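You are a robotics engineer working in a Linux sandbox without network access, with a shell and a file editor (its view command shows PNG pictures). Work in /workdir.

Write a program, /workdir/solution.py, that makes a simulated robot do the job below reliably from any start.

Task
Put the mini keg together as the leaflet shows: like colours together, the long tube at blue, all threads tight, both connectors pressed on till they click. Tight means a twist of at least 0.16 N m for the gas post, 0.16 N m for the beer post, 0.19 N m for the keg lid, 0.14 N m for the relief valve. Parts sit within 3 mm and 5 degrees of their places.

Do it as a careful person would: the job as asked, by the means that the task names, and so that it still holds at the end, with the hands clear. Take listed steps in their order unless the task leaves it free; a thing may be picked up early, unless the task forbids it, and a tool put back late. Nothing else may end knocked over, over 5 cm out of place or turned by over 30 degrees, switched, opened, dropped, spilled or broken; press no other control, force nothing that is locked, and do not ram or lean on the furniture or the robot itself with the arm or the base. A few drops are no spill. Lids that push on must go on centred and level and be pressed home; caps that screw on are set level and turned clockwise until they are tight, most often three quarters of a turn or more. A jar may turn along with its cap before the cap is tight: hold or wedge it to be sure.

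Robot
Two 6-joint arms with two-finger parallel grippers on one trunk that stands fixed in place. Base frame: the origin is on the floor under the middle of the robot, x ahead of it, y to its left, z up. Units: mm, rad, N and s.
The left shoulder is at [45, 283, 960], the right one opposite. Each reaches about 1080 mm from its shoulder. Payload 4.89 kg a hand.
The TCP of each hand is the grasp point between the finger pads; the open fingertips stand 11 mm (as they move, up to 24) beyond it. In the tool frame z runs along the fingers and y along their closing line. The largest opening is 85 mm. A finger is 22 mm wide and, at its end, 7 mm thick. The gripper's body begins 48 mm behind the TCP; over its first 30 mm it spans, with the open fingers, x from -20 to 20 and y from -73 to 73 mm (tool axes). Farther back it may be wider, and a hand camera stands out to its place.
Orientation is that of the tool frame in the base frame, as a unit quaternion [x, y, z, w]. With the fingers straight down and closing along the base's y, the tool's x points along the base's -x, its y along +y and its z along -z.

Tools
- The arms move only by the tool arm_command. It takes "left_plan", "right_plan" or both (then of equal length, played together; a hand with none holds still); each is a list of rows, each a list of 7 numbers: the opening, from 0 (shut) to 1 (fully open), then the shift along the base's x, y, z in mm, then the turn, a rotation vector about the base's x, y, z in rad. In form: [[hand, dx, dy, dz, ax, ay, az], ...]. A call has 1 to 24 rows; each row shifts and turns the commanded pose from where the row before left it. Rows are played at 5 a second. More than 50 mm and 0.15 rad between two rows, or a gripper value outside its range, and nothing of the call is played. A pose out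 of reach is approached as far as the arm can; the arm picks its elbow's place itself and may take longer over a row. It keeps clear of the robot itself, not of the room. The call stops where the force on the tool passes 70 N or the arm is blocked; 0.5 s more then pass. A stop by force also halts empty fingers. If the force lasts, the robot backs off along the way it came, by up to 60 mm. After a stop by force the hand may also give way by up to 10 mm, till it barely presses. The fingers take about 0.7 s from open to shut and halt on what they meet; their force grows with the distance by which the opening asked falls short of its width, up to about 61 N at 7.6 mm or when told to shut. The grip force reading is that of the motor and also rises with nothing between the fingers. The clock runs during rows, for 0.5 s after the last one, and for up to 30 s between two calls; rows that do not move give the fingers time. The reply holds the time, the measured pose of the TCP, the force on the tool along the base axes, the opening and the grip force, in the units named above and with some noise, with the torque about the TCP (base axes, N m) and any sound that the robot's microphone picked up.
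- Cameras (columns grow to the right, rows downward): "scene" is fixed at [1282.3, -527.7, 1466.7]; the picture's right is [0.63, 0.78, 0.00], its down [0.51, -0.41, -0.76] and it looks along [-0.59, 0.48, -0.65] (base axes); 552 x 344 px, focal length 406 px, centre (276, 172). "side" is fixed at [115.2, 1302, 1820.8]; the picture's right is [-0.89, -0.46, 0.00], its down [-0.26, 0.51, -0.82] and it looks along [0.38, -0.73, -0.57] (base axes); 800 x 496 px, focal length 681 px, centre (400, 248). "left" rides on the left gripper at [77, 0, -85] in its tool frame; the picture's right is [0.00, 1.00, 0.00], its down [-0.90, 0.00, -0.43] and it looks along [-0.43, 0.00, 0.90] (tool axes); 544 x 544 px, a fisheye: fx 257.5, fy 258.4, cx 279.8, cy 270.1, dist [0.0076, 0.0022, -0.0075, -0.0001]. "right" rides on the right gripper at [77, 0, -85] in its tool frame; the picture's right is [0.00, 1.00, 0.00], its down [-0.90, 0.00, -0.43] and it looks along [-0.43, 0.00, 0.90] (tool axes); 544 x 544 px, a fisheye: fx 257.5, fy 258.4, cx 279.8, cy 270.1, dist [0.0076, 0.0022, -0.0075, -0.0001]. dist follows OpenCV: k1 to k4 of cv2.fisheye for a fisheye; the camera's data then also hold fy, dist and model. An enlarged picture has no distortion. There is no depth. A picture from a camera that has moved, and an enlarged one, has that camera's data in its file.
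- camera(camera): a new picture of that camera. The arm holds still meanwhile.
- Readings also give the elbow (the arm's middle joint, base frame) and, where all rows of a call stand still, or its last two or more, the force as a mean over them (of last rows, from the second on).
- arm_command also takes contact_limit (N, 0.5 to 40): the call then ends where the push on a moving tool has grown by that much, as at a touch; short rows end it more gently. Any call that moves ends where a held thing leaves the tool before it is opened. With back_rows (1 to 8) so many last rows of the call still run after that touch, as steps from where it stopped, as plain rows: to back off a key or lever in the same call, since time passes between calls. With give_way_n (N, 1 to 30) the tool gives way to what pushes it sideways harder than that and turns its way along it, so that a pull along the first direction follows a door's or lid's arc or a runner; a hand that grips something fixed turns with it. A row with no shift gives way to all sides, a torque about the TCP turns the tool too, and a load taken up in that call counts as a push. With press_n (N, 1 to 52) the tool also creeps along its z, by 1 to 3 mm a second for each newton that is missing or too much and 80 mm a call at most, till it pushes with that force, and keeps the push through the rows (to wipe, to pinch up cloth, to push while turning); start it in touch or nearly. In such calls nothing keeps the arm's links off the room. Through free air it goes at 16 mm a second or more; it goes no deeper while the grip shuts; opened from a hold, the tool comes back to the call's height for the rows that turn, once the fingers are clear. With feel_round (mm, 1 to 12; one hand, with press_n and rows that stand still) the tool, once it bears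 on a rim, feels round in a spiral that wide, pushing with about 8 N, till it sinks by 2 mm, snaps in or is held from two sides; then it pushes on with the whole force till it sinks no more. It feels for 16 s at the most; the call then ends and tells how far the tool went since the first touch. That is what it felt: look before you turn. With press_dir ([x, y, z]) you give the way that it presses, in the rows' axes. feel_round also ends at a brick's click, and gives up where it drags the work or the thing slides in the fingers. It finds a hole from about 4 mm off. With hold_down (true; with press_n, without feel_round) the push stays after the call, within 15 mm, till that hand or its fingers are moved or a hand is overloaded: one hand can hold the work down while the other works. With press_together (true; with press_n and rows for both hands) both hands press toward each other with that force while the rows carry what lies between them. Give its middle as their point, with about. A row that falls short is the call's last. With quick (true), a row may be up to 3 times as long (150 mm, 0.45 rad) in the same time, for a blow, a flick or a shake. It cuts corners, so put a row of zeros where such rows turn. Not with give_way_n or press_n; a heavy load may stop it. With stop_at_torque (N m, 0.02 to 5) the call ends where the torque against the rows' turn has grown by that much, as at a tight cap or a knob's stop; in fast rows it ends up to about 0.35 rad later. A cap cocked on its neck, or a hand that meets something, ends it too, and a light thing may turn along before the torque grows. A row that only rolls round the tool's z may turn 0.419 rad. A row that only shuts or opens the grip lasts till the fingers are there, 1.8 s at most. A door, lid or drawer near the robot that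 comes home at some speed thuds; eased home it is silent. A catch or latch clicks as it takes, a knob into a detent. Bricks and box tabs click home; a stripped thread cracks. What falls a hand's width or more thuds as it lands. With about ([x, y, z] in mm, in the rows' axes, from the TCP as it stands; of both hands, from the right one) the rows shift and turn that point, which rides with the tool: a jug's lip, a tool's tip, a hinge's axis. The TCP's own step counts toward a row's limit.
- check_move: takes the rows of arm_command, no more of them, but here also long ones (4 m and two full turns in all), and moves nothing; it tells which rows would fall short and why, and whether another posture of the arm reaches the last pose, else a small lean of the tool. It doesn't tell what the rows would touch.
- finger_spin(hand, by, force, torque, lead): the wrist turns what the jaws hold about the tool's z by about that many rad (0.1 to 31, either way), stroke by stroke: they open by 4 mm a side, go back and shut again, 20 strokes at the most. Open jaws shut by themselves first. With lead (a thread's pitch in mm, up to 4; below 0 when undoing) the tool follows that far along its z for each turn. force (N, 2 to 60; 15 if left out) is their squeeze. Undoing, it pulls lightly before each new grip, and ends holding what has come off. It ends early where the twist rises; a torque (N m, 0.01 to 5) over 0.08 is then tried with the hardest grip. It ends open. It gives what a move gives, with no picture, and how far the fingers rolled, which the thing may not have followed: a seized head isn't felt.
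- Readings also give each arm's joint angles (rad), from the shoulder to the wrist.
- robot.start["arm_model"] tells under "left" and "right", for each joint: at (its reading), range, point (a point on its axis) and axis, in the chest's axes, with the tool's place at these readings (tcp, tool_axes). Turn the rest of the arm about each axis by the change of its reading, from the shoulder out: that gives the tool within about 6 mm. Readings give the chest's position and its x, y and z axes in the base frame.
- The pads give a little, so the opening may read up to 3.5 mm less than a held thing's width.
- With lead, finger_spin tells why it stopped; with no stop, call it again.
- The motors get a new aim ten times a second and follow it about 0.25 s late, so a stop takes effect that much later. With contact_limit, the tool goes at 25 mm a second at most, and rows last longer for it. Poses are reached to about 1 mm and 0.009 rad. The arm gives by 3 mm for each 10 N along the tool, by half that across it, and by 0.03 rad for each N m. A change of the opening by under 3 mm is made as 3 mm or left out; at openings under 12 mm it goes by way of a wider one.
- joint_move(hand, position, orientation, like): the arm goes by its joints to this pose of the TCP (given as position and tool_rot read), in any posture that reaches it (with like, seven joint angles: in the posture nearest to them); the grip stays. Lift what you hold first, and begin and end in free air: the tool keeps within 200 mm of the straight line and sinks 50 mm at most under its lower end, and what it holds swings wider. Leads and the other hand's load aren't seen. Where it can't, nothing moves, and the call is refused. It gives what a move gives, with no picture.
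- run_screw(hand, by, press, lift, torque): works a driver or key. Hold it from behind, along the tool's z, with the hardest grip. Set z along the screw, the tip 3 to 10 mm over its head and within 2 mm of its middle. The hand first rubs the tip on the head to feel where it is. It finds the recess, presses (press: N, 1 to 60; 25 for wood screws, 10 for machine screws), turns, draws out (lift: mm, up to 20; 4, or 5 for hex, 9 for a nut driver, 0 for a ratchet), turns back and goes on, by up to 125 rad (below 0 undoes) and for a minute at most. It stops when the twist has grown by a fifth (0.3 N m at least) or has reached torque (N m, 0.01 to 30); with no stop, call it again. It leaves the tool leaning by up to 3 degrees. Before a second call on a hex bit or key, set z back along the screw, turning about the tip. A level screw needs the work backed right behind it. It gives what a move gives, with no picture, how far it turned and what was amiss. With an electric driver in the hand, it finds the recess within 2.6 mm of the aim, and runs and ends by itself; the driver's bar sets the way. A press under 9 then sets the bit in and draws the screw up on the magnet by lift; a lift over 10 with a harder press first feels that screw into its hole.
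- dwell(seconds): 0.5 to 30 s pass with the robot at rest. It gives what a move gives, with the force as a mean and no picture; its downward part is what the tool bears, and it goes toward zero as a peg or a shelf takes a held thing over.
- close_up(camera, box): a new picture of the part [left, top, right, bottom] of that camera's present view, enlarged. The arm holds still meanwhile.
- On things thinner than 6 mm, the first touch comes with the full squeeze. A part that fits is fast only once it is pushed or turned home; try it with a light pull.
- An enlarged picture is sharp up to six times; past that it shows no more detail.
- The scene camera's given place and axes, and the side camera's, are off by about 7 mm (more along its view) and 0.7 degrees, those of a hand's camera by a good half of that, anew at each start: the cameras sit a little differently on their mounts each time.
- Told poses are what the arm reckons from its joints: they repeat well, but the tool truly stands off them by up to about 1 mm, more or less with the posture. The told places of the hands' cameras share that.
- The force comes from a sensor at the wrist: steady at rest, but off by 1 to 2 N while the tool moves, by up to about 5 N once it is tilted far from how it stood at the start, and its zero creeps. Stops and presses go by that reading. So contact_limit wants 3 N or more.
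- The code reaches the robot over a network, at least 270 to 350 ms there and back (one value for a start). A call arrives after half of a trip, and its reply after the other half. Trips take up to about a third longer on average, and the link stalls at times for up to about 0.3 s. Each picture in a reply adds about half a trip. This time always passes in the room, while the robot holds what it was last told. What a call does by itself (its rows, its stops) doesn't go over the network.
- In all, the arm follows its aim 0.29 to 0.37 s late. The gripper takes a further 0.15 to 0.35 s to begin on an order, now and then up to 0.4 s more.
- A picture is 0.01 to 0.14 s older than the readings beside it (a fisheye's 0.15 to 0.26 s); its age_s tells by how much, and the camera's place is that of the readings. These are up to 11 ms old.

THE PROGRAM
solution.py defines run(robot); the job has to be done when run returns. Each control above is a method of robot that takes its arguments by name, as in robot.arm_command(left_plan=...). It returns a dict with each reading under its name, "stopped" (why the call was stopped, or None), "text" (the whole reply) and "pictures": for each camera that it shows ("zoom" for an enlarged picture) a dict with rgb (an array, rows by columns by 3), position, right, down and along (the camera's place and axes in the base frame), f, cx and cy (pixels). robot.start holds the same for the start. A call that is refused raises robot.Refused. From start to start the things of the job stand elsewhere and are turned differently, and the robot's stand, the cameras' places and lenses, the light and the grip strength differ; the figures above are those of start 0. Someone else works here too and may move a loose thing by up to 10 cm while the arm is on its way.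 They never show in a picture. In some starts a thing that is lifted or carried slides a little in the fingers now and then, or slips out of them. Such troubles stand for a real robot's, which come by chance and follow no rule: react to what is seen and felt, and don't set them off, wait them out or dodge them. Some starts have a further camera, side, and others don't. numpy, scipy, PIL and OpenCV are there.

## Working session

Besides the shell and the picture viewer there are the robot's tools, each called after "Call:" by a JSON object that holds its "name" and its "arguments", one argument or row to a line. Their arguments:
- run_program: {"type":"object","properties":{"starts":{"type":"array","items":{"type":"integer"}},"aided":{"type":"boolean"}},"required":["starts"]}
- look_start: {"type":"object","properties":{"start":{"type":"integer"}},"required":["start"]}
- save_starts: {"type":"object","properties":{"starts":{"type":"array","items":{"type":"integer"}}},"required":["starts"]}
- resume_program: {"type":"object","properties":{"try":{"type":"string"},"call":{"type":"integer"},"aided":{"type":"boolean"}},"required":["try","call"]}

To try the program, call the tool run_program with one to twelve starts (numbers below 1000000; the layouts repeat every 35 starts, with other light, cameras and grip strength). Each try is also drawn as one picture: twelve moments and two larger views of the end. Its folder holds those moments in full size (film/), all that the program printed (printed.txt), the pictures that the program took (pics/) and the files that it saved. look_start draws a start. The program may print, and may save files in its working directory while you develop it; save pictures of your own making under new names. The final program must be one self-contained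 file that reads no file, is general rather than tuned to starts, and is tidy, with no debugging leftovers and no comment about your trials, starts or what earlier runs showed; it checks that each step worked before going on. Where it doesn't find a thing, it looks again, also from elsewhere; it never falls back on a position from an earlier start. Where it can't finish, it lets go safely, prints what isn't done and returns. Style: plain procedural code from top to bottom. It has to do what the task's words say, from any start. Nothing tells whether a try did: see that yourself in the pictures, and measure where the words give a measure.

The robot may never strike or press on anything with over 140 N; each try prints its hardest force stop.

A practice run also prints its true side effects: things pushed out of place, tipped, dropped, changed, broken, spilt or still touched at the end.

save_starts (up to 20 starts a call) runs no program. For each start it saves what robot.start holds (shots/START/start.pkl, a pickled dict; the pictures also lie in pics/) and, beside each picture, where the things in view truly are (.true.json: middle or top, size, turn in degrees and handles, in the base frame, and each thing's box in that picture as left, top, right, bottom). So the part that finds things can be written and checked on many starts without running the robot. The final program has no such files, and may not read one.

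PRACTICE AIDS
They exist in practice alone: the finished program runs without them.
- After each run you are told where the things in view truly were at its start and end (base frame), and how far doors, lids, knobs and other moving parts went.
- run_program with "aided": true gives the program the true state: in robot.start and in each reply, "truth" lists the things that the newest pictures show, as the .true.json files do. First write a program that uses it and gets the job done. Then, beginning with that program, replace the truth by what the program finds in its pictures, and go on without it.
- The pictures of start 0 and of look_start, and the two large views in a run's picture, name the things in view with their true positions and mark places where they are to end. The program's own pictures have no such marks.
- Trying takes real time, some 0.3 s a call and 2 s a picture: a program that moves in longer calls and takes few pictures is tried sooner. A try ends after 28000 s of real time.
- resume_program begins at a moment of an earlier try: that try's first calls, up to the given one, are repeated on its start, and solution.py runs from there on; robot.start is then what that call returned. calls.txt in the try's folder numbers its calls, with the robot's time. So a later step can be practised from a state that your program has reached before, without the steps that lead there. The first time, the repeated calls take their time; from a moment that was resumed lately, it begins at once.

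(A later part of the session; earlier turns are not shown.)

```bash
cd /workdir && cat src/5_plan.py src/6_handle.py exp/common.py exp/e1.py
```

```text
# ---------------------------------------------------------------- planning grips

# Where the jaws may bear on a part: from and to which distance under its top, and its width there.
GRIP_ZONES = {"tube": [(7.5, 40, 7.7)], "poppet": [(6.5, 24, 9.4)], "post": [(24, 42, 27.4), (2.5, 18.5, 17)],
              "lid": [(13, 29, 57.8)], "valve": [(2, 13, 25.2), (14.5, 25.5, 16)],
              "connector": [(28.5, 41.5, 31), (2, 27, 25)]}
# How far into its seat a part has to be before the jaws may let it go.
LEAST_DEPTH = {"short tube": 13, "long tube": 105, "gas poppet": 4, "beer poppet": 4, "gas post": 33, "beer post": 33,
               "lid": 7, "valve": 4, "gas connector": 10, "beer connector": 10}
GRIP_TILTS = np.array([0, 15, 30, 45, 55, 62, 70, 80, 90, 105, 120, 135, 150, -15, -30, -45, -60, -75, -90, -105, -120, -135]) * DEG
PAD_HALF, PAD_LENGTH = 10.9, 37.0


def grips(name):
    """Ways to hold a part: its pose in the tool frame, the jaws' gap, the tool's tilt to it and a price."""
    thing = cell["things"][name]
    top = thing["shape"][0]["z"].max()
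    body = skin(thing["shape"][:1], 1.5)[0]
    found = []
    for (upper, lower, width), tilt, reach in itertools.product(GRIP_ZONES[thing["kind"]], GRIP_TILTS, (2.9, 3.8, 5.5, 8, 10.9)):
        tip = fingertip(width)
        turn = about(1, np.pi - tilt)
        deeper = turn[:3, 0] * (-1 if tilt >= 0 else 1)
        heights = np.arange(top - lower - 12, top - upper + 12)
        poses = frame(tip * UP + deeper * (PAD_HALF * abs(np.cos(tilt)) - reach) - np.outer(heights, turn[:3, 2])) @ turn
        x, _, z = np.moveaxis(carry(poses, np.outer(np.arange(top - lower, top - upper, 0.5), UP)), -1, 0)
        firmness = np.clip(np.min([PAD_HALF - abs(x), tip - z, z - tip + PAD_LENGTH], axis=0), 0, 4).sum(axis=1) / 2
        x, _, z = np.moveaxis(carry(poses, body[abs(body[:, 1]) > width / 2 + 0.6]), -1, 0)
        firmness[np.any((abs(x) < PAD_HALF + 1.8) & (z < tip + 1.8), axis=1)] = 0
        good = np.flatnonzero(firmness >= max(6, min(0.7 * firmness.max(), 32)))
        for index in np.unique(good[[0, len(good) // 2, -1]]) if len(good) else ():
            found.append({"pose": poses[index], "width": width, "tilt": tilt, "price": 25 / min(firmness[index], 45)})
    return found


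def wide_opening(width):
    return max(width + 10, 19)


def hand_gaps(hand, poses, width, tree):
    """The gaps that a hand leaves, open or shut, to things and to the ground; none where it can't reach."""
    gaps = np.full((2, len(poses)), -1.0)
    balls = np.concatenate([hand_balls(width), hand_balls(wide_opening(width))[:-5]])
    centres = carry(poses, balls[:, :3])
    gaps[1] = np.min(centres[..., 2] - balls[:, 3] - ground(centres, balls[:, 3] + 1), axis=1)
    usable = (gaps[1] > 0) & (strain(hand, poses) < 1)
    if usable.any():
        gaps[0, usable] = ball_clearance(hand, poses[usable], balls, tree, False)
    return gaps


def cheapest(hand, poses, width, tree, rise):
    """Of tool poses, the one that is safest to open or shut the jaws at and rise from: its price and itself."""
    gap, _ = hand_gaps(hand, poses, width, tree)
    effort = np.maximum(strain(hand, poses), strain(hand, shifted(poses, rise * UP)))
    prices = 4 / np.clip(gap, 0.1, 12) + effort ** 2 + 0.05 * abs(posture(hand, poses)[0][:, 1:]).sum(axis=1)
    prices[(gap < 0.7) | (effort >= 1)] = np.inf
    return prices.min(), poses[prices.argmin()]


def levelled(pose):
    """A pose turned about its own axis till its y is level."""
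    return pose @ about(2, np.arctan2(pose[2, 1], pose[2, 0]))


def picks(hand, name, pose, choices):
    """The grips with which a hand can take a part that lies at a pose: price, tool pose and grip, best first."""
    barbs = [carry(pose, skin([body], 2)[0]) for body in cell["things"][name]["shape"][1:]]
    tree = cKDTree(np.concatenate([obstacles(hand, [name]).data] + barbs), balanced_tree=False)
    rolls = levelled(pose) @ about(2, circle(24))
    found = []
    for grip in choices:
        price, tool = cheapest(hand, rolls @ inverse(grip["pose"]), grip["width"], tree, 50)
        if price < np.inf:
            found.append((price + grip["price"] + 0.3 * abs(tool[2, 1]) + 0.3 * (np.pi - lean(tool)), tool, grip))
    return sorted(found, key=lambda option: option[0])


def seat_pose(name, rise=0.0):
    _, port, height, _ = PARTS[name]
    return cell["things"]["keg"]["pose"] @ frame(port + (height + rise) * UP)


def setting(hand, name, grip, tree):
    """The best way to set a part on its seat with a grip: the price, and the tool's pose with the part home."""
    short = PARTS[name][3] - LEAST_DEPTH[name]
    poses = seat_pose(name, short) @ about(2, circle(36)) @ inverse(grip["pose"])
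    price, tool = cheapest(hand, poses, grip["width"], tree, LEAST_DEPTH[name] + 25)
    tip_hidden = cell["things"][name]["kind"] in ("tube", "poppet") and abs(grip["tilt"] - 33 * DEG) < 17 * DEG
    price += tip_hidden * (4 if name.endswith("tube") else 0.7)
    return price + 0.5 * abs(grip["tilt"]) + 2 * (grip["tilt"] < -5 * DEG), shifted(tool, -short * UP)


def direct_plans(hand, name, pose):
    """The picks after which a part can go straight to its seat: price, tool pose and grip, best first."""
    tree = obstacles(hand, [name])
    choices = [grip for grip in cell["things"][name]["grips"] if -20 * DEG < grip["tilt"] < 85 * DEG]
    found = [(price + setting(hand, name, grip, tree)[0], tool, grip) for price, tool, grip in picks(hand, name, pose, choices)]
    return sorted((option for option in found if option[0] < np.inf), key=lambda option: option[0])


def free_spots(hand, name):
    """Roomy places on the boards within easy reach of a hand, best first."""
    spots = np.concatenate([carry(board, grid(np.arange(-90, 61, 15), np.arange(-40, 41, 20), [0])) for board in cell["boards"]])
    others = np.concatenate(known_clouds([name]))
    room = cKDTree(others[:, :2]).query(spots[:, :2])[0]
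    keg_room = length((spots - cell["things"]["keg"]["pose"][:3, 3])[:, :2])
    prices = 0.4 * np.maximum(length(spots - shoulder(hand)) - 760, 0) - np.minimum(room, 90) - 0.2 * np.minimum(keg_room, 280)
    for _ in range(4):
        best = np.argmin(np.where(room > 30, prices, np.inf))
        yield spots[best]
        prices[length(spots - spots[best]) < 40] = np.inf


def lay_downs(hand, name, grip, spot):
    """Ways to put a held part down on a spot, upright or else lying: price and tool pose, best first."""
    thing = cell["things"][name]
    tree = obstacles(hand, [name])
    stands = thing["kind"] not in ("tube", "poppet") and abs(grip["tilt"]) < 72 * DEG
    tool_lean = grip["tilt"] if stands else grip["tilt"] - np.copysign(np.pi / 2, grip["tilt"])
    tools = about(2, circle(24)) @ DOWNWARD @ about(1, tool_lean)
    clouds = carry(tools @ grip["pose"], thing["cloud"])
    tools = frame(spot - np.column_stack([clouds[..., :2].mean(axis=1), clouds[..., 2].min(axis=1) - 0.5])) @ tools
    outward = unit((spot - shoulder(hand)) * (1, 1, 0))
    found = [(cheapest(hand, tool[None], grip["width"], tree, 50)[0] + (not stands) * 2
              + dot((tool @ grip["pose"])[:3, 2], outward), tool) for tool in tools]
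    return sorted((option for option in found if option[0] < np.inf), key=lambda option: option[0])


def staging(hand, name, grip):
    """A tool pose at which to put a part down so that it can be taken afresh for its seat, or None."""
    for spot in free_spots(hand, name):
        for _, tool in lay_downs(hand, name, grip, spot)[:6:2]:
            if any(direct_plans(other, name, shifted(tool @ grip["pose"], -0.5 * UP)) for other in (hand, OTHER[hand])):
                return tool
    return None


def plan_pick(name):
    """How to take a part: hand, tool pose, grip, and whether it can then go straight to its seat; or None."""
    thing = cell["things"][name]
    if "grips" not in thing:
        thing["grips"] = grips(name)
    near = nearest_hand(thing["pose"][:3, 3])
    direct = [(price + 2.5 * (hand != near), hand, tool, grip) for hand in (near, OTHER[near])
              for price, tool, grip in direct_plans(hand, name, thing["pose"])[:1]]
    best = min(direct, key=lambda option: option[0], default=(np.inf,))
    if best[0] > 9:
        for hand in (near, OTHER[near]):
            tried = set()
            for price, tool, grip in picks(hand, name, thing["pose"], thing["grips"]):
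                if grip["tilt"] not in tried and price + 5 < best[0]:
                    tried.add(grip["tilt"])
                    if staging(hand, name, dict(grip, pose=inverse(tool) @ thing["pose"])) is not None:
                        return hand, tool, grip, False
    return (*best[1:], True) if direct else None


# ---------------------------------------------------------------- taking and putting down

def standoff(hand, tool, opening):
    """A pose near a grip from which the open hand can go straight in, and to which it can back out."""
    back = -tool[:3, 2]
    ways = unit(np.array([back, UP, back + UP, back * (1, 1, 0.2)]))
    paths = frame(ways[:, None] * np.arange(3, 46, 3)[:, None]) @ tool
    gaps = ball_clearance(hand, paths, hand_balls(opening), obstacles(hand), False)
    return paths[np.argmax(np.minimum(gaps.min(axis=1), 2.5) + 0.03 * gaps[:, -1] - 5 * (strain(hand, paths[:, -1]) > 1)), -1]


def still_there(hand, name):
    """A last look before the jaws go round a part; follows a small shift."""
    thing = cell["things"][name]
    target = heart(name, thing["pose"])
    view = snapshot(hand, target, 42)
    spread = np.array([1, 1, 1, 0.01, 0.01, 0.01])
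    pose, match = fit([view], shape_edges(thing["shape"], 1), thing["pose"], heart(name, np.eye(4)), spread, (3, 1.5, 0.7))
    paint = paint_match([view], [search_maps(view, name)], thing, pose)
    print("  still there", name, round(match, 2), round(paint, 2), heart(name, pose) - target)  # DEBUG
    return match > 0.15


def holds(hand, width):
    return width - 4 < jaw_gap(hand) < width + 2.5


def take(hand, name, tool, grip):
    """Grips a part and lifts it; tells whether the hand then holds it."""
    thing = cell["things"][name]
    opening = wide_opening(grip["width"])
    start = standoff(hand, tool, opening)
    cell["opening"][hand] = opening
    if not travel(hand, start, rest=2) or not still_there(hand, name):
        return False
    near = shifted(tool, 0.1 * (start[:3, 3] - tool[:3, 3]))
    if move(hand, near, speed=5, contact_limit=8):
        move(hand, start, speed=15)
        return False
    creep(hand, tool, 0.5)
    set_jaws(hand, grip["width"] - 9)
    print("  gripped", name, jaw_gap(hand), cell["reading"][hand + "_wrist_force"], tool_pose(hand)[:3, 3] - tool[:3, 3])  # DEBUG
    if not holds(hand, grip["width"]):
        set_jaws(hand, max(opening, jaw_gap(hand) + 6))
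        move(hand, start, speed=15)
        return False
    thing.update(grip=inverse(tool_pose(hand)) @ thing["pose"], width=grip["width"])
    thing["grip"] = squared(thing["grip"])
    thing["pose"] = None
    cell.update(held=name, holder=hand)
    move(hand, shifted(tool, 50 * UP), speed=10, rest=2)
    return holds(hand, grip["width"]) and measure_grip(hand, name)


def squared(grip):
    """A part's pose in the tool frame once the jaws have centred it and lined it up."""
    axis = grip[:3, 2]
    pose = frame(turn=np.cross(axis, unit(axis * (1, 0, 1)))) @ grip
    pose[:3, 3] = grip[:3, 3] * (1, 0, 1)
    return pose


def grip_tilt(grip):
    return np.arctan2(grip[0, 2], -grip[2, 2])


def measure_grip(hand, name, view=None):
    """Sees how a part sits in the jaws; tells whether it is there."""
    thing = cell["things"][name]
    tool = tool_pose(hand)
    view = view or snapshot(hand, heart(name, tool @ thing["grip"]), 40)
    view = dict(view, pose=inverse(tool) @ view["pose"], free=view["beside fingers"])

    def refit(change, freedom):
        grip = change @ thing["grip"]

        def edges(_, eye):
            points, tangents, across, paints = outline(thing["shape"], point(inverse(grip), eye), 0.7)
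            return carry(grip, points), tangents @ grip[:3, :3].T, across @ grip[:3, :3].T, paints

        spread = np.array([freedom, 0.4, freedom, 0.02, 0.05 * freedom, 0.02])
        moved, match = fit([view], edges, np.eye(4), pinch, spread, (2.5, 1.2, 0.6))
        return match, moved @ grip

    pinch = point(thing["grip"], point(inverse(thing["grip"]), (0, 0, fingertip(thing["width"]) - 5)) * UP)
    match, grip = refit(np.eye(4), 0.7)
    first = match  # DEBUG
    if match < 0.3:
        swings = np.arange(-2, 3) * 4 / max(length(thing["grip"][:3, 3] - pinch), 30)
        slips = grid((-4, 0, 4), [0], (-4, 0, 4), [0], swings, [0])
        others = [refit(change, 1.5) for change in frame(pinch + slips[:, :3], slips[:, 3:]) @ frame(-pinch)]
        slipped = max(others, key=lambda found: found[0] - 0.004 * length(found[1][:3, 3] - grip[:3, 3]))
        if slipped[0] > 1.35 * match:
            match, grip = slipped
    print("  in hand", name, round(first, 2), round(match, 2), grip[:3, 3] - thing["grip"][:3, 3], turn_between(thing["grip"], grip) / DEG)  # DEBUG
    keep("grip " + name, view, thing["shape"], grip)  # DEBUG
    if match > 0.12:
        thing["grip"] = grip
    return match > 0.12


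def held_grip(name):
    thing = cell["things"][name]
    return {"pose": thing["grip"], "width": thing["width"], "tilt": grip_tilt(thing["grip"])}


def let_go(hand):
    """Opens the jaws and backs away from what they held."""
    thing = cell["things"][cell["held"]]
    thing["pose"] = tool_pose(hand) @ thing["grip"]
    cell["held"] = None
    set_jaws(hand, wide_opening(thing["width"]))
    move(hand, standoff(hand, tool_pose(hand), jaw_gap(hand)), speed=10)


def put_down(hand, name, tool):
    """Lowers a held part onto a board and leaves it there."""
    if not travel(hand, shifted(tool, 30 * UP)):
        return False
    move(hand, shifted(tool, 4 * UP), speed=5, contact_limit=5)
    move(hand, shifted(tool, -2 * UP), speed=0.7, contact_limit=3)
    let_go(hand)
    return True


# ---------------------------------------------------------------- fitting the parts

def tool_for_seat(name, tool, rise):
    """The tool pose, near a given one, that holds a part upright so far over its seat."""
    grip = cell["things"][name]["grip"]
    part = tool @ grip
    upright = frame(turn=unit(np.cross(part[:3, 2], UP)) * lean(part)) @ part
    upright[:3, 3] = seat_pose(name, rise)[:3, 3]
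    return upright @ inverse(grip)


def sight_seat(hand, name):
    """Measures, from over a seat, where the keg stands and how the part is held; tells whether both are seen."""
    keg = cell["things"]["keg"]
    mouth = seat_pose(name, min(PARTS[name][3], 200))[:3, 3]
    views = [snapshot(hand, (mouth + heart(name, tool_pose(hand) @ cell["things"][name]["grip"])) / 2, 42),
             snapshot(hand, heart("keg", keg["pose"]), 80)]
    spread = np.array([3, 3, 0.15, 1e-4, 1e-4, 0.03])
    pose, match = fit(views, shape_edges(keg["shape"], 1.2), keg["pose"], PARTS[name][1], spread, (4, 2, 1, 0.6))
    print("  keg", round(match, 2), point(pose, PARTS[name][1]) - point(keg["pose"], PARTS[name][1]))  # DEBUG
    [keep("seat " + name, view, keg["shape"], pose) for view in views]  # DEBUG
    if match > 0.15:
        keg["pose"] = pose
    return measure_grip(hand, name, views[0]), match > 0.15


def set_on_seat(hand, name):
    """Carries a held part over its seat, lines it up and lowers it in; tells whether it went in."""
    thing = cell["things"][name]
    depth = PARTS[name][3]
    price, home = setting(hand, name, held_grip(name), obstacles(hand))
    print("  setting", round(price, 1), grip_tilt(thing["grip"]) / DEG)  # DEBUG
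    if price == np.inf or not travel(hand, shifted(home, (depth + 25) * UP)):
        return False
    for attempt in range(3):
        move(hand, shifted(home, (depth + 7) * UP), speed=5, rest=2, **({} if attempt else {"contact_limit": 5}))
        if not all(sight_seat(hand, name)):
            return False
        home = tool_for_seat(name, home, 0)
        creep(hand, shifted(home, (depth + 2.5) * UP))
        if lower_in(hand, name, home, feel=attempt > 0):
            return True
    move(hand, shifted(home, (depth + 25) * UP), speed=5)
    return False


def lower_in(hand, name, home, feel):
    """Lowers a part as far as its seat and the fingers allow; tells whether that is far enough."""
    enough = PARTS[name][3] - LEAST_DEPTH[name]
    rises = np.arange(enough, -2.1, -0.5)
    balls = hand_balls(cell["things"][name]["width"])
    free = ball_clearance(hand, shifted(home, np.outer(rises, UP)), balls, obstacles(hand), False) > 2.2
    lowest = rises[max(np.argmin(np.append(free, False)) - 1, 0)]
    entered = max(PARTS[name][3] - 8, lowest)
    for rise, speed in ((entered, 1.0), (min(lowest + 7, entered), 4.0), (lowest, 1.0)):
        if tool_pose(hand)[2, 3] - home[2, 3] - rise < 0.7:
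            continue
        stopped = move(hand, shifted(home, rise * UP), speed=speed, contact_limit=4 if speed < 2 else 8)
        print("  lowered", name, bool(stopped), round(rise, 1), tool_pose(hand)[:3, 3] - home[:3, 3], cell["reading"][hand + "_wrist_force"])  # DEBUG
        if stopped and feel and tool_pose(hand)[2, 3] - home[2, 3] > enough + 1.5:
            play(hand, np.zeros((3, 6)), press_n=8, press_dir=[0, 0, -1], feel_round=3)
            print("  felt", cell["reading"]["text"][:300], tool_pose(hand)[:3, 3] - home[:3, 3])  # DEBUG
            home = shifted(home, (tool_pose(hand)[:3, 3] - home[:3, 3]) * (1, 1, 0))
            stopped = tool_pose(hand)[2, 3] - home[2, 3] > entered
        if stopped:
            break
    return tool_pose(hand)[2, 3] - home[2, 3] < enough + 1.5


def grip_from_above(name, yaws, width, height):
    """Shuts a hand, from straight above, on a part that stands on its seat; gives the hand, or None."""
    tools = seat_pose(name, height + fingertip(width)) @ about(2, yaws) @ DOWNWARD
    hand = min(HANDS, key=lambda side: strain(side, tools).min() + 1e-4 * length(tools[0, :3, 3] - tool_pose(side)[:3, 3]))
    tool = tools[np.argmin(abs(posture(hand, tools)[0][:, 3]))]
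    cell["opening"][hand] = width + 14
    if not travel(hand, shifted(tool, 55 * UP)):
        return None
    move(hand, shifted(tool, 3 * UP), speed=5, contact_limit=6)
    creep(hand, tool, 0.4)
    return hand


def mount(name, pose):
    """From now on a part counts as a piece of the keg."""
    keg = cell["things"]["keg"]
    bodies = [dict(body, pose=inverse(keg["pose"]) @ pose @ body["pose"]) for body in PARTS[name][0]]
    cell["things"]["keg"] = describe("keg", keg["shape"] + bodies, keg["pose"])
    cell["things"][name]["pose"] = None


def see_on_seat(name, pose):
    """Measures a part on the keg from two sides: its pose and how well it fits the pictures."""
    thing, keg = cell["things"][name], cell["things"]["keg"]
    target = seat_pose(name, max(thing["shape"][0]["z"].max() - 25, 12))[:3, 3]
    views = look_with_any_hand(target, 200, 55, slant=40 * DEG)
    views += look_with_any_hand(target, 200, 55, views, slant=30 * DEG)
    bare = [dict(view, free=view["free"].copy()) for view in views]
    for view in bare:
        cloud = carry(pose, thing["cloud"])
        blot(view["free"], view, cloud[cloud[:, 2] > TABLE + PLATE], 2, 0)
    spread = np.array([3, 3, 1, 1e-4, 1e-4, 0.03])
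    keg_pose, keg_match = fit(bare, shape_edges(keg["shape"], 1.2), keg["pose"], PARTS[name][1], spread, (4, 2, 1, 0.6))
    on_keg = inverse(keg["pose"]) @ pose

    def edges(_, eye):
        columns = outline(thing["shape"], eye, 0.8)
        seen = ~hidden(keg["shape"], carry(on_keg, columns[0]), point(on_keg, eye))
        return [column[seen] for column in columns]

    spread = np.array([1, 1, 4, 0.08, 0.08, 0.2])
    fits = [fit(views, edges, shifted(keg_pose @ on_keg, rise * UP), heart(name, np.eye(4)), spread, (3, 1.5, 0.7)) for rise in (-3, 0, 3)]
    pose, match = max(fits, key=lambda found: found[1])
    pose = keg["pose"] @ inverse(keg_pose) @ pose
    print("  on seat", name, round(keg_match, 2), keg_pose[:3, 3] - keg["pose"][:3, 3], round(match, 2), pose[:3, 3] - seat_pose(name)[:3, 3], round(lean(pose) / DEG, 1), turn_between(keg["pose"], pose)[2].round(2))  # DEBUG
    [keep("on " + name, view, thing["shape"], keg_pose @ inverse(keg["pose"]) @ pose) for view in views]  # DEBUG
    return pose, match


# ---- development only
import sys, pickle, time, traceback
np.set_printoptions(precision=2,suppress=True,linewidth=200)
TRUTH={}
NAMES={'mini keg':'keg','short dip tube':'short tube','long dip tube':'long tube','keg lid':'lid','relief valve':'valve'}
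def note_truth(r):
    for t in r.get('truth') or []:
        if isinstance(t,str): continue
        n=NAMES.get(t['name'],t['name'])
        if n=='poppet':
            ks=[k for k in TRUTH if k.startswith('poppet')]
            near=[k for k in ks if length(np.subtract(TRUTH[k]['centre'],t['centre']))<120]
            n=near[0] if near else 'poppet%d'%len(ks)
        TRUTH[n]=t
class Spy:
    def __init__(s,r): s.r=r; s.start=r.start; s.Refused=r.Refused; s.n=0; s.last=r.start; s.take(r.start)
    def take(s,x):
        t=x.get('truth')
        if isinstance(t,dict): t=t.get('things')
        note_truth({'truth':t})
    def __getattr__(s,k):
        def f(**a):
            x=getattr(s.r,k)(**a); s.n+=1; s.last=x; s.take(x); return x
        return f
def slim(v,**k):
    return None if v is None else dict({a:b for a,b in v.items() if a not in('maps',)},**k)
def run(robot):
    sys.stdout=open('log.txt','w',buffering=1)
    try: main(Spy(robot))
    except Exception: traceback.print_exc(file=sys.stdout)
KEPT=[]
def keep(tag,view,shape,pose):
    KEPT.append(dict(slim(view),tag=tag,shape=shape,fit=pose)); pickle.dump(KEPT[-1],open('keep%03d.pkl'%len(KEPT),'wb'))
def tell(robot,n):
    r=robot.camera(camera='scene'); k=TRUTH['keg']; K=frame([*k['centre'][:2],740],[0,0,k['yaw']*DEG])
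    for m,t in TRUTH.items():
        if m==n or ('poppet' in n and 'poppet' in m and t['centre'][2]>800): print('  TRUE',m,point(inverse(K),t['centre']),t['tilt'],t['yaw']-k['yaw'],np.subtract(t['foot_top_z'],880),'keg',k['centre'],k['yaw'],'call',robot.n)
def save_cell(robot):
    pickle.dump({k:v for k,v in cell.items() if k not in('robot','reading')},open('cell%04d.pkl'%robot.n,'wb'))
def short(t): return ' | '.join(l for l in t.split('\n') if not l.startswith(('left_','right_','chest','time')))[:400]
def main(robot):
    set_up(robot); t0=time.time()
    for h in HANDS: park(h); calibrate(h)
    print(find_everything(),robot.n,time.time()-t0); save_cell(robot)
    for n in list(PARTS):
        for k in range(4):
            print(n,robot.n,round(time.time()-t0)); th=cell['things'][n]
            if not find_again(n,th['pose']): print('lost'); return
            plan=plan_pick(n)
            if plan is None: print('no plan'); return
            hand,tool,grip,direct=plan; print('  plan',hand,round(grip['tilt']/DEG),grip['width'],round(grip['price'],1),direct)
            if not take(hand,n,tool,grip):
                print('take failed')
                if cell['held']: return
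                continue
            if direct: break
            put_down(hand,n,staging(hand,n,held_grip(n)))
        if not set_on_seat(hand,n): print('set failed'); return
        let_go(hand); kind=th['kind']
        th['pose'],q=see_on_seat(n,seat_pose(n) if kind in('tube','poppet') else th['pose']); tell(robot,n); save_cell(robot)
        if kind in('post','lid','valve'):
            w,hh={'post':(27.4,6),'lid':(57.8,6),'valve':(25.2,14)}[kind]
            hand=grip_from_above(n,circle(12),w,hh)
            for k in range(3):
                r=cell['reading']=robot.finger_spin(hand=hand,by=7,force=20,torque=0.3,lead=1.5); print('  SPIN',short(r['text']),r['stopped'],r[hand+'_wrist_force'],r[hand+'_wrist_torque'],r[hand+'_position'],r[hand+'_joint angles'][-1],jaw_gap(hand),r['time_s']); tell(robot,n)
                if r['stopped']: break
            print([k for k in r if not k.startswith(('left','right'))])
            set_jaws(hand,w+14); move(hand,shifted(tool_pose(hand),60*UP),speed=10); see_on_seat(n,seat_pose(n))
        if kind=='connector':
            yaw=turn_between(seat_pose(n),th['pose'])[2]; rise=th['pose'][2,3]-seat_pose(n)[2,3]
            hand=grip_from_above(n,yaw+np.array([-.5,.5])*np.pi,25,17+rise); set_jaws(hand,15)
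            t=tool_pose(hand); g=t.copy(); g[:3,:3]=about(2,-yaw)[:3,:3]@t[:3,:3]; move(hand,g)
            for f in(15,30,48):
                play(hand,np.zeros((8,6)),press_n=f); r=cell['reading']; print('  PRESS',f,short(r['text']),r[hand+'_wrist_force'],tool_pose(hand)[:3,3]-t[:3,3],[k for k in r if not k.startswith(('left','right'))]); tell(robot,n)
            set_jaws(hand,40); move(hand,shifted(tool_pose(hand),60*UP),speed=10); see_on_seat(n,seat_pose(n))
        mount(n,seat_pose(n)); save_cell(robot)
    for h in HANDS: park(h)
```

```bash
cd /workdir && cat src/2_fit.py src/4_find.py
```

```text
# ---------------------------------------------------------------- pictures

def camera_pose(picture):
    pose = frame(picture["position"])
    pose[:3, :3] = np.stack([picture["right"], picture["down"], picture["along"]], axis=1)
    return pose


def hues(rgb):
    """Warmth (red over green) and yellowness (green over blue), which shade hardly changes."""
    return -np.diff(np.log(rgb.astype(np.float32) + 12), axis=-1)


def paint_maps(rgb, cast):
    """How much each pixel looks like each paint, from 0 to 255."""
    smooth = cv2.GaussianBlur(rgb.astype(np.float32), (0, 0), 0.8)
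    warm, yellow = np.moveaxis(hues(smooth) - np.float32(cast), -1, 0)
    light = smooth.max(axis=2)
    maps = np.zeros((7,) + light.shape, np.float32)
    maps[RED] = ramp(warm - yellow, 0.3, 0.6) * ramp(warm, 0.45, 0.7)
    maps[BLUE] = ramp(-warm - yellow, 0.3, 0.6)
    maps[GREEN] = ramp(-warm, 0.2, 0.4) * ramp(yellow, 0.1, 0.3)
    maps[DARK] = ramp(light / np.percentile(light[::4, ::4], 70), 0.5, 0.3)
    maps[MINT] = ramp(warm, 0.08, 0.02) * ramp(warm, -0.3, -0.2) * ramp(yellow - warm, 0.11, 0.18)
    maps[METAL] = ramp(abs(warm + yellow), 0.62, 0.38) * (1 - maps[MINT]) * (1 - maps[GREEN])
    return (255 * maps).astype(np.uint8)


def make_view(picture, pose, cast=(0, 0)):
    rgb = np.ascontiguousarray(picture["rgb"], np.uint8)
    return {"rgb": rgb, "maps": paint_maps(rgb, cast), "cast": cast, "pose": pose, "dist": picture.get("dist"),
            "focal": np.array([picture["f"], picture.get("fy", picture["f"])]),
            "centre": np.array([picture["cx"], picture["cy"]]) - 0.5, "free": np.ones(rgb.shape[:2], np.uint8)}


def project(view, points):
    local = (points - view["pose"][:3, 3]) @ view["pose"][:3, :3]
    if view["dist"] is None:
        flat = local[..., :2] / np.maximum(local[..., 2:], 1.0)
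    else:
        angle = np.arctan2(length(local[..., :2]), local[..., 2])[..., None]
        flat = unit(local[..., :2]) * angle * np.polyval([*view["dist"][::-1], 1], np.minimum(angle, 1.3) ** 2)
    return flat * view["focal"] + view["centre"]


def pixels_per_mm(view, place):
    return view["focal"][0] / length(place - view["pose"][:3, 3])


def blot(image, view, centres, radii, value):
    """Paints balls into an image as a camera without distortion sees them."""
    depths = (centres - view["pose"][:3, 3]) @ view["pose"][:3, 2]
    discs = np.column_stack([project(view, centres), radii * view["focal"][0] / np.maximum(depths, 1)])
    for column, row, radius in np.rint(discs[(depths > 20) & (abs(discs).max(axis=1) < 2000)]).astype(int).tolist():
        cv2.circle(image, (column, row), radius, value, -1)


def sample(image, pixels):
    """An image's values at a 2D array of pixels; zero outside it."""
    return cv2.remap(image, pixels.astype(np.float32), None, cv2.INTER_LINEAR)


def sample_blurred(image, pixels, blur):
    """Like sample, from a softened image."""
    size = np.array(image.shape[1::-1])
    low = np.clip(pixels.min(axis=(0, 1)) - 3 * blur - 1, 0, size - 2).astype(int)
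    high = np.clip(pixels.max(axis=(0, 1)) + 3 * blur + 2, low + 2, size).astype(int)
    patch = image[low[1]:high[1], low[0]:high[0]].astype(np.float32)
    return cv2.remap(cv2.GaussianBlur(patch, (0, 0), blur), (pixels - low).astype(np.float32), None,
                     cv2.INTER_LINEAR, borderMode=cv2.BORDER_REPLICATE)


# ---------------------------------------------------------------- fitting shapes to pictures

def find_edges(view, edges, pose, reach, nudge):
    """Looks across each expected edge for the real one: points, normals, misses in mm, strengths."""
    points, tangents, across, paints = edges(view, point(inverse(pose), view["pose"][:3, 3]))
    if not len(points):
        return points, points[:, :2], points[:, 0], points[:, 0]
    points = carry(pose, points)
    pixels = project(view, points)
    tangent = unit(project(view, points + 0.1 * tangents @ pose[:3, :3].T) - pixels)
    normal = tangent[:, ::-1] * [1, -1]
    normal *= np.where(dot(project(view, points + 0.1 * across @ pose[:3, :3].T) - pixels, normal) < 0, -1, 1)[:, None]
    scale = pixels_per_mm(view, points.mean(axis=0))
    step = max(reach * scale / 10, 0.5)
    steps = np.arange(-12, 13) * step
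    lines = (pixels + nudge * scale)[:, None] + steps[:, None] * normal[:, None]
    colours = sample_blurred(view["rgb"], lines, 0.8 * max(step, 1))
    change = length(colours[:, 3:-1] - colours[:, 1:-3]) / (colours[:, 2:-2].mean(axis=2) + 60) / min(step, 1)
    maps = np.stack([sample(layer, lines) for layer in view["maps"]]) / np.float32(255)
    each = np.arange(len(points))
    gate = np.zeros_like(change)
    known = (paints < METAL) & (paints[:, :1] != paints[:, 1:])
    for side, sign in ((0, 1), (1, -1)):
        layer = np.pad(maps[paints[:, side], each], ((0, 0), (1, 1)), mode="edge")
        gate = np.maximum(gate, known[:, side, None] * ramp(sign * (layer[:, :-6] - layer[:, 6:]), -0.05, 0.4))
    gate[~known.any(axis=1)] = 0.6
    peaks = (change[:, 1:-1] >= change[:, :-2]) & (change[:, 1:-1] >= change[:, 2:])
    strength = (gate * change / (change + 0.12))[:, 1:-1] * peaks
    best = np.argmax(strength * np.exp(-0.5 * (np.arange(-9, 10) / 7) ** 2), axis=1)
    before, top, after = (change[each, best + k] for k in range(3))
    finer = np.clip(0.5 * (after - before) / np.maximum(2 * top - before - after, 1e-6), -0.5, 0.5)
    seen = sample(view["free"], lines[:, 12:13])[:, 0] > 0
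    return points[seen], normal[seen], ((best - 9 + finer) * step / scale)[seen], strength[each, best][seen]


def fit(views, edges, pose, middle, spread, reaches):
    """Moves a pose till its edges lie on those of the pictures; gives it, and how well they do (0 to 1).

    spread tells how far the pose may be off: shifts of its point `middle` and turns, in its own axes.
    Each picture may be nudged a little, as the told places of the cameras are not exact.
    """
    start = pose
    nudges = np.zeros((len(views), 2))
    doubts = [max(0.1, 0.004 * (length(view["pose"][:3, 3] - point(pose, middle)) - 190)) for view in views]
    stiffness = 1 / np.square(np.concatenate([spread, np.repeat(doubts, 2) if len(views) > 1 else (1e-3, 1e-3)]))
    for reach in np.repeat(reaches, 2):
        pivot = point(pose, middle)
        slopes, misses, weights, matches = [], [], [], []
        for number, view in enumerate(views):
            points, normal, miss, strength = find_edges(view, edges, pose, reach, nudges[number])
            if len(points) < 10:
                continue
            axes = pose[:3, :3].T[:, None]
            motions = np.concatenate([axes + 0 * points, np.cross(axes, points - pivot)])
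            scale = pixels_per_mm(view, points.mean(axis=0))
            slope = np.zeros((len(points), len(stiffness)))
            slope[:, :6] = dot(project(view, points + 1e-3 * motions) - project(view, points), normal).T * 1e3 / scale
            slope[:, 6 + 2 * number:8 + 2 * number] = normal
            slopes.append(slope)
            misses.append(miss)
            weights.append(strength ** 2 * 4000 / max(len(points), 60))
            matches.append(strength * np.exp(-0.5 * (miss / max(0.25, 0.8 / scale)) ** 2))
        if not slopes:
            return start, 0.0
        slope, miss, weight = np.concatenate(slopes), np.concatenate(misses), np.concatenate(weights)
        gone = np.concatenate([(pivot - point(start, middle)) @ pose[:3, :3], turn_between(start, pose) @ pose[:3, :3],
                               nudges.ravel()])
        change = np.zeros(len(stiffness))
        for width in (1, 0.6, 0.4, 0.3, 0.3):
            trust = weight / (1 + ((miss - slope @ change) / (width * reach)) ** 2) ** 2
            change = np.linalg.solve((slope.T * trust) @ slope + np.diag(stiffness),
                                     slope.T @ (trust * miss) - stiffness * gone)
        pose = pose @ frame(middle + change[:3], change[3:6]) @ frame(-middle)
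        nudges += change[6:].reshape(-1, 2)
    return pose, float(np.mean(np.concatenate(matches)))


# ---------------------------------------------------------------- finding the boards and the leaflet

LEAFLET_SIZE = np.array([195.0, 420.0, 265.0])
PLAN_STEP = 6


def floor_plan(xs, ys, height):
    return grid(xs, ys, [height]).reshape(len(xs), len(ys), 3)


def table_map(views):
    """A plan of the table's top, and how far any picture shows each spot as wood, and as pale."""
    plan = floor_plan(np.arange(0, 1400, PLAN_STEP), np.arange(-1200, 1200, PLAN_STEP), TABLE + BOARD_SIZE[2])
    wood, pale = np.zeros((2,) + plan.shape[:2], np.float32)
    for view in views:
        colours = sample(cv2.GaussianBlur(view["rgb"], (0, 0), 0.8), project(view, plan))
        warm, yellow = np.moveaxis(hues(colours) - np.float32(view["cast"]), -1, 0)
        wood = np.maximum(wood, ramp(warm, 0.1, 0.17) * ramp(yellow, 0.18, 0.28) * (colours[..., 0] > 70))
        pale = np.maximum(pale, ramp(warm, 0.09, 0.04) * ramp(yellow - warm, 0.02, 0.1) * (colours[..., 1] > 110))
    return plan, wood, pale


def find_oblongs(plan, within, around, size):
    """Poses of oblongs that have one look within them and another round them, best first."""
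    cells = floor_plan(*[np.arange(-48, 49) * PLAN_STEP] * 2, 0)
    turns = circle(72)[:36]
    scores = []
    for turn in turns:
        depth = depth_in(about(2, turn), size, cells)
        inner, outer = depth > 0, (depth < -5) & (depth > -40)
        scores.append(cv2.filter2D(np.float32(within), -1, inner / inner.sum())
                      * cv2.filter2D(np.float32(around), -1, outer / outer.sum()))
    scores = np.array(scores)
    while scores.max() > 0.35:
        turn, row, column = np.unravel_index(scores.argmax(), scores.shape)
        yield frame(plan[row, column], turns[turn] * UP)
        scores[:, length(plan - plan[row, column]) < 300] = 0


def guess_boards(views):
    """Rough poses of the two boards, or of fewer."""
    plan, wood, pale = table_map(views)
    boards = list(itertools.islice(find_oblongs(plan, pale * (1 - wood), wood, BOARD_SIZE), 5))
    return [board for board in boards if length(board[:3, 3] - boards[0][:3, 3]) < 900][:2]


def work_frame():
    """The pose midway between the boards, with x pointing away from the robot."""
    first, second = (board[:3, 3] for board in cell["boards"])
    ahead = np.cross(first - second, UP)
    ahead *= np.sign(dot(ahead, first))
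    return frame((first + second) / 2, np.arctan2(ahead[1], ahead[0]) * UP)


def facing_away(pose):
    return pose @ about(2, np.pi * (dot(pose[:3, 0], work_frame()[:3, 0]) < 0))


def board_edges(view, eye, count=40):
    corners = np.array([(1, 1, 0), (-1, 1, 0), (-1, -1, 0), (1, -1, 0)]) * BOARD_SIZE / 2
    return straight_edges(np.stack([corners, np.roll(corners, -1, axis=0)], axis=1), eye, count, (MINT, PLAIN))


def colour_cast(views, board):
    """How a camera shifts the hues, by the look of a board."""
    spots = carry(board, grid(np.arange(-100, 101, 5), np.arange(-50, 51, 5), [0]))
    colours = np.concatenate([sample(view["rgb"], project(view, spots)[None])[0] for view in views])
    colours = colours[(colours.min(axis=1) > 60) & (colours.max(axis=1) < 250)]
    return np.median(hues(colours), axis=0) - (-0.08, 0.16) if len(colours) > 20 else np.zeros(2)


def boss(radius, height, pose=np.eye(4)):
    return lathe([(0, radius, MINT), (height, radius, MINT), (height, 0, MINT)], pose)


def boss_poses(board):
    """Where a board's holders stand: the tube's on the side away from the keg, then the poppet's."""
    outward = np.sign(dot(board[:3, 1], board[:3, 3] - work_frame()[:3, 3]))
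    return board @ frame([(90, 40 * outward, 0), (90, -40 * outward, 0)])


def boss_clouds(board):
    for_tube, for_poppet = boss_poses(board)
    return skin([boss(11.5, 18, for_tube), boss(8.5, 8, for_poppet)], 2)[0]


def leaflet_cloud(views):
    """Points on the leaflet, which leans back behind the keg; on a broad wall there if it is not made out."""
    plan, wood, pale = table_map(views)
    local = carry(inverse(work_frame()), plan)
    behind = (local[..., 0] > 120) & (length(local) < 650) & (ground(plan, 10) == TABLE)
    before = 2 * np.maximum(wood, ground(plan, 10) > TABLE) * ramp(local[..., 0], 500, 200)
    stand = next(find_oblongs(plan, (1 - wood) * behind, before, LEAFLET_SIZE), None)
    half = 400 if stand is None else LEAFLET_SIZE[1] / 2 + 10
    stand = work_frame() @ frame((300, 0, 0)) if stand is None else facing_away(stand)
    panel = grid([-LEAFLET_SIZE[0] / 2], np.arange(-half, half + 1, 8), np.arange(-8, LEAFLET_SIZE[2], 8))
    return carry(stand, panel + np.outer(panel[:, 2], (0.5, 0, 0)))


# ---------------------------------------------------------------- finding the parts

def stances(name):
    """The ways in which a thing may rest: rows of its lean, its roll and the paint that gives it away."""
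    paint = RED if name.startswith("gas") else BLUE
    return {"keg": [(0, 0, RED), (0, 0, BLUE)],
            "tube": [(0, 0, DARK), (87, 0, METAL), (180, 0, METAL)],
            "poppet": [(tilt, 0, METAL) for tilt in (0, 60, 90, 180)],
            "post": [(tilt, 0, paint) for tilt in (0, 90, 110)],
            "lid": [(0, 0, METAL)],
            "valve": [(tilt, 0, GREEN) for tilt in (0, 90, 180)],
            "connector": [(0, 0, paint), (180, 0, paint)] + [(tilt, roll, paint) for tilt in (85, 105) for roll in (-20, 200)],
            }[cell["things"][name]["kind"]]


def search_maps(view, name):
    """Paint maps in which all that is not table or board counts as metal, and known things are blanked."""
    maps = view["maps"] / np.float32(255)
    light = cv2.GaussianBlur(view["rgb"][..., 1].astype(np.float32), (0, 0), 0.8) + 12
    board = np.zeros(light.shape, np.uint8)
    for pose in cell["boards"]:
        blot(board, view, carry(pose, grid(np.linspace(-128, 128, 65), np.linspace(-78, 78, 40), (0, -7))), 3, 1)
    window = int(70 * view["focal"][0] / (view["pose"][2, 3] - TABLE))
    bare = ndimage.grey_closing(light * board, window) + 1
    maps[METAL] = np.where(board, np.maximum((1 - maps[MINT]) * (light < 255), 0.7 * ramp(light / bare, 0.9, 0.7)), maps.sum(axis=0).clip(0, 1))
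    unknown = view["free"].copy()
    rims = np.concatenate([carry(pose, board_edges(view, UP, 200)[0]) for pose in cell["boards"]])
    blot(maps[METAL], view, np.concatenate([rims, rims - BOARD_SIZE[2] * UP]), 1.3, 0.25)
    for cloud in known_clouds([name]):
        blot(unknown, view, cloud, 2 if len(cloud) < 1500 else 6, 0)
    return maps * unknown


def guesses(view, maps, name, near, radius):
    """Poses in which a thing's paints fall on the right colours of one picture, with scores."""
    thing = cell["things"][name]
    points, normals, paints = thing["marks"]
    eye, scale = view["pose"][:3, 3], pixels_per_mm(view, near)
    size = length(points.std(axis=0))
    keen = np.stack([cv2.GaussianBlur(layer, (0, 0), 0.06 * size * scale)
                     - cv2.blur(layer, (int(4 * size * scale),) * 2) for layer in maps[:METAL + 1]])
    found = []
    for tilt, roll, key in stances(name):
        stance = about(1, tilt * DEG) @ about(2, roll * DEG)
        telling = points[(paints == key) & (normals @ stance[2, :3] > -0.1) & ~hidden(thing["shape"], points, 1e4 * stance[2, :3])]
        anchor, extent = telling.mean(axis=0), length((telling @ stance[:2, :3].T).std(axis=0))
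        turns = circle(1 if tilt % 180 == 0 and len(thing["shape"]) == 1 else 36)
        poses = about(2, turns) @ stance @ frame(-anchor)
        height = -carry(poses[0], thing["cloud"])[:, 2].min()
        blobs = ndimage.uniform_filter(ndimage.uniform_filter(keen[key], extent * scale), extent * scale)
        rows, columns = np.nonzero((blobs == ndimage.maximum_filter(blobs, 1.5 * extent * scale)) & (blobs > 0.05))
        for peak in np.argsort(-blobs[rows, columns])[:10]:
            ray = view["pose"][:3, :3] @ np.append(((columns[peak], rows[peak]) - view["centre"]) / view["focal"], 1)
            spot = eye + ray * (TABLE + 5 + height - eye[2]) / ray[2]
            spot = eye + ray * (ground(spot) + height - eye[2]) / ray[2]
            if length((spot - near)[:2]) > radius:
                continue
            shifts = grid(*[np.linspace(-0.3, 0.3, 5) * extent] * 2, [0])
            trials = frame(spot + shifts)[:, None] @ poses
            facing = np.maximum(normals @ np.swapaxes(poses[:, :3, :3], 1, 2) @ unit(-ray), 0)
            pixels = np.clip(project(view, carry(trials, points)) + 0.5, 0, np.array(keen.shape[:0:-1]) - 1).astype(int)
            scores = (keen[paints, pixels[..., 1], pixels[..., 0]] * facing).sum(axis=-1) / facing.sum(axis=-1)
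            for _ in range(min(len(turns), 2)):
                shift, turn = np.unravel_index(scores.argmax(), scores.shape)
                found.append((scores[shift, turn], trials[shift, turn]))
                scores[:, abs(wrap(turns - turns[turn])) < 1.2] = -1
    return found


def paint_match(views, maps, thing, pose):
    """How well a thing's paints agree with pictures, from 0 to 1."""
    points, normals, paints = thing["marks"]
    values, weights = [], []
    for view, layers in zip(views, maps):
        eye = point(inverse(pose), view["pose"][:3, 3])
        pixels = project(view, carry(pose, points))[None]
        values.append(np.choose(paints, [sample(layer, pixels)[0] for layer in layers]))
        shows = ~hidden(thing["shape"], points, eye) * sample(view["free"], pixels)[0]
        weights.append(np.maximum(dot(normals, unit(eye - points)), 0) * shows)
    return np.sum(np.multiply(values, weights)) / (np.sum(weights) + 2)


def best_roll(views, maps, shape, pose):
    """A connector's pose, turned about its axis till its barb lies on metal beside its body."""
    rolls = pose @ about(2, circle(24))
    barb = carry(rolls, skin(shape[1:], 3)[0])
    scores = np.zeros(len(rolls))
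    for view, layers in zip(views, maps):
        metal = layers[METAL].copy()
        blot(metal, view, carry(pose, skin(shape[:1], 2)[0]), 2, 0.4)
        scores += sample(metal, project(view, barb)).mean(axis=1)
        scores += [2 * find_edges(view, shape_edges(shape[1:], 1.5), roll, 2, 0)[3].sum() / 100 for roll in rolls]
    return rolls[scores.argmax()]


def shape_edges(shape, spacing):
    return lambda view, eye: outline(shape, eye, spacing)


def settle(views, name, pose, reaches):
    """Fits a resting thing to pictures, from a pose near its true one."""
    thing = cell["things"][name]
    middle = thing["cloud"].mean(axis=0)
    stands = abs(pose[2, 2]) > 0.999 and name != "lid"
    spread = (6, 6, 1, 0.003, 0.003, 0.2) if stands else (5, 5, 5, 0.2, 0.2, 0.4)
    spacing = max(1.0, 0.06 * length(thing["cloud"].std(axis=0)[:2]))
    return fit(views, shape_edges(thing["shape"], spacing), pose, middle, np.array(spread), reaches)


def ground_gap(name, pose):
    cloud = carry(pose, cell["things"][name]["cloud"])
    return np.min(cloud[:, 2] - ground(cloud, -2.5))


def weigh(views, maps, name, pose):
    """Fits a guess to the pictures; gives its score and its pose."""
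    thing = cell["things"][name]
    pose, match = settle(views, name, pose, (8, 4, 2) if name in ("keg", "lid") else (4, 2))
    return match * paint_match(views, maps, thing, pose) * ramp(abs(ground_gap(name, pose)), 12, 3), pose


def variations(views, maps, name, pose):
    """Other poses to try for a thing that seems to lie at one."""
    thing = cell["things"][name]
    if name.endswith("connector"):
        return [best_roll(views, maps, thing["shape"], pose)]
    if name == "lid":
        return frame(pose[:3, 3] + revolve(circle(6), 9, 0))
    if thing["kind"] not in ("poppet", "tube") or abs(pose[2, 2]) > 0.9:
        return []
    middle = thing["cloud"].mean(axis=0)
    centre = point(pose, middle)
    level = frame((*centre[:2], ground(centre) + 5), np.arctan2(pose[1, 2], pose[0, 2]) * UP)
    changes = grid((-5, 0, 5), (-0.2, 0.2, np.pi - 0.2, np.pi + 0.2))
    return level @ frame(np.outer(changes[:, 0], (1, 0, 0))) @ about(2, changes[:, 1]) @ about(1, np.pi / 2) @ frame(-middle)


def apart(name, found):
    """Of scored poses, the best one at each place, best first."""
    middle = cell["things"][name]["cloud"].mean(axis=0)
    kept = []
    for score, pose in sorted(found, key=lambda candidate: -candidate[0]):
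        if all(length(point(pose, middle) - point(other, middle)) > 20 for _, other in kept):
            kept.append((score, pose))
    return kept


def search(views, name, near, radius):
    """The poses near a point at which pictures may show a thing, with scores, best first."""
    maps = [search_maps(view, name) for view in views]
    poses = [] if cell["things"][name]["pose"] is None else [cell["things"][name]["pose"]]
    for view, layers in zip(views, maps):
        poses += [pose for _, pose in sorted(guesses(view, layers, name, near, radius), key=lambda guess: -guess[0])[:8]]
    found = apart(name, [weigh(views, maps, name, pose) for pose in poses])
    for _, pose in found[:3]:
        found += [weigh(views, maps, name, other) for other in variations(views, maps, name, pose)]
    return apart(name, found)


def heart(name, pose):
    """The point of a thing to aim a camera at."""
    top = cell["things"][name]["shape"][0]["z"].max()
    return point(pose, (top if name == "keg" else max(top / 2, top - 30)) * UP)


def inspect(name, pose):
    """Looks closely, from two sides, where a thing should be; keeps its pose if it is there."""
    thing = cell["things"][name]
    radius = {"keg": 85, "long tube": 60}.get(name, 50)
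    for _ in range(2):
        target, views = heart(name, pose), []
        for _ in range(2):
            views += look_with_any_hand(target, 200, radius, views)
        thing["pose"] = pose
        found = search(views, name, target, 1.3 * radius) if len(views) == 2 else []
        thing["pose"] = None
        if not found or found[0][0] < 0.07:
            return False
        pose, match = settle(views, name, found[0][1], (1.5, 0.7))
        print("  inspect", name, [round(f[0], 2) for f in found[:3]], round(match, 2), heart(name, pose), round(ground_gap(name, pose), 1))  # DEBUG
        if length(heart(name, pose) - target) < 0.6 * radius:
            if found[0][0] + match > 0.38:
                thing["pose"] = shifted(pose, -np.clip(ground_gap(name, pose), -3, 3) * (name != "keg") * UP)
            break
    return thing["pose"] is not None


def look_with_any_hand(target, distance, radius, others=(), slant=20 * DEG):
    """A list of one view of a point, or of none."""
    near = nearest_hand(target)
    for hand in [cell["holder"]] if cell["held"] else [near, OTHER[near]]:
        view = look(hand, target, distance, radius, others, slant)
        if view:
            return [view]
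    return []


def survey(centre, spacing):
    """Wide views of the table round a point."""
    views = []
    for corner in np.array([(-0.8, -1, 0), (-0.8, 1, 0), (1, 1, 0), (1, -1, 0)]):
        views += look_with_any_hand(centre + spacing * work_frame()[:3, :3] @ corner, 340, 165, slant=12 * DEG)
    return views


def find_in(views, name, near, radius):
    """Checks the likeliest places at which wide views show a thing."""
    found = search(views, name, near, radius) if views else []
    cell["things"][name]["pose"] = None
    return any(inspect(name, pose) for score, pose in found[:4] if score > 0.03)


def find_again(name, pose):
    """Finds a thing where it was last, else near there, else anywhere on the table."""
    near = heart(name, pose)
    if inspect(name, pose):
        return True
    views = look_with_any_hand(near, 340, 165, slant=12 * DEG)
    if find_in(views + look_with_any_hand(near, 340, 165, views), name, near, 200):
        return True
    return find_anywhere(name, near)


def find_anywhere(name, near):
    centres = sorted(carry(work_frame(), grid([0], (-340, 0, 340), [0])), key=lambda centre: length(centre - near))
    return any(find_in(survey(centre, 115), name, centre, 330) for centre in centres)


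def find_boards():
    """Finds the two boards in the first pictures, else in further ones; gives those pictures."""
    views = [make_view(picture, camera_pose(picture)) for picture in cell["robot"].start["pictures"].values()]
    cell["boards"] = guess_boards(views)
    for hand, swing in itertools.product(HANDS, (0, 0.7)):
        if len(cell["boards"]) == 2:
            break
        lookout = frame(shoulder(hand), swing * SIDE[hand] * UP) @ frame((480, 0, 220)) @ DOWNWARD @ about(1, -0.3)
        if travel(hand, lookout, rest=2):
            for camera in (hand, "scene"):
                picture = cell["robot"].camera(camera=camera)["pictures"][camera]
                views.append(make_view(picture, camera_pose(picture)))
            cell["boards"] = guess_boards(views)
    return views


def find_everything():
    """Finds boards, leaflet, keg and parts; tells whether the work can begin."""
    first_views = find_boards()
    if len(cell["boards"]) < 2:
        return False
    cell["fixtures"] = [leaflet_cloud([]), carry(work_frame(), grid(*[np.arange(-200, 201, 20)] * 2, [150]))]
    surveys = []
    for number, board in enumerate(cell["boards"]):
        views = survey(board[:3, 3], 95)
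        for hand in {view["hand"] for view in views}:
            cell["cast"][hand] = colour_cast([view for view in views if view["hand"] == hand], board)
        for view in views:
            view.update(cast=cell["cast"][view["hand"]], maps=paint_maps(view["rgb"], cell["cast"][view["hand"]]))
        spread = np.array([20, 20, 1e-3, 1e-5, 1e-5, 0.1])
        cell["boards"][number] = facing_away(fit(views, board_edges, board, np.zeros(3), spread, (30, 20, 10, 5, 2.5, 1.5))[0])
        surveys.append(views)
    cell["fixtures"] = [boss_clouds(board) for board in cell["boards"]] + [leaflet_cloud(first_views + sum(surveys, []))]

    middle = point(work_frame(), PLATE * UP)
    if not (find_in(look_with_any_hand(middle, 340, 170), "keg", middle, 300) or find_anywhere("keg", middle)):
        return False
    blue = [sum(search_maps(view, None)[BLUE].mean() for view in views) for views in surveys]
    gas_side, beer_side = np.argsort(blue)
    holder = boss_poses(cell["boards"][beer_side])[0]
    cell["fixtures"].append(carry(holder, skin([boss(11.5, 35)], 2)[0]))
    inspect("long tube", holder)
    for side, names in ((beer_side, ("beer connector", "beer post", "valve", "beer poppet")),
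                        (gas_side, ("gas connector", "gas post", "lid", "short tube", "gas poppet"))):
        for name in names:
            find_in(surveys[side], name, cell["boards"][side][:3, 3], 290)
    for name in reversed(PARTS):
        if cell["things"][name]["pose"] is None:
            find_anywhere(name, middle)
    return True
```

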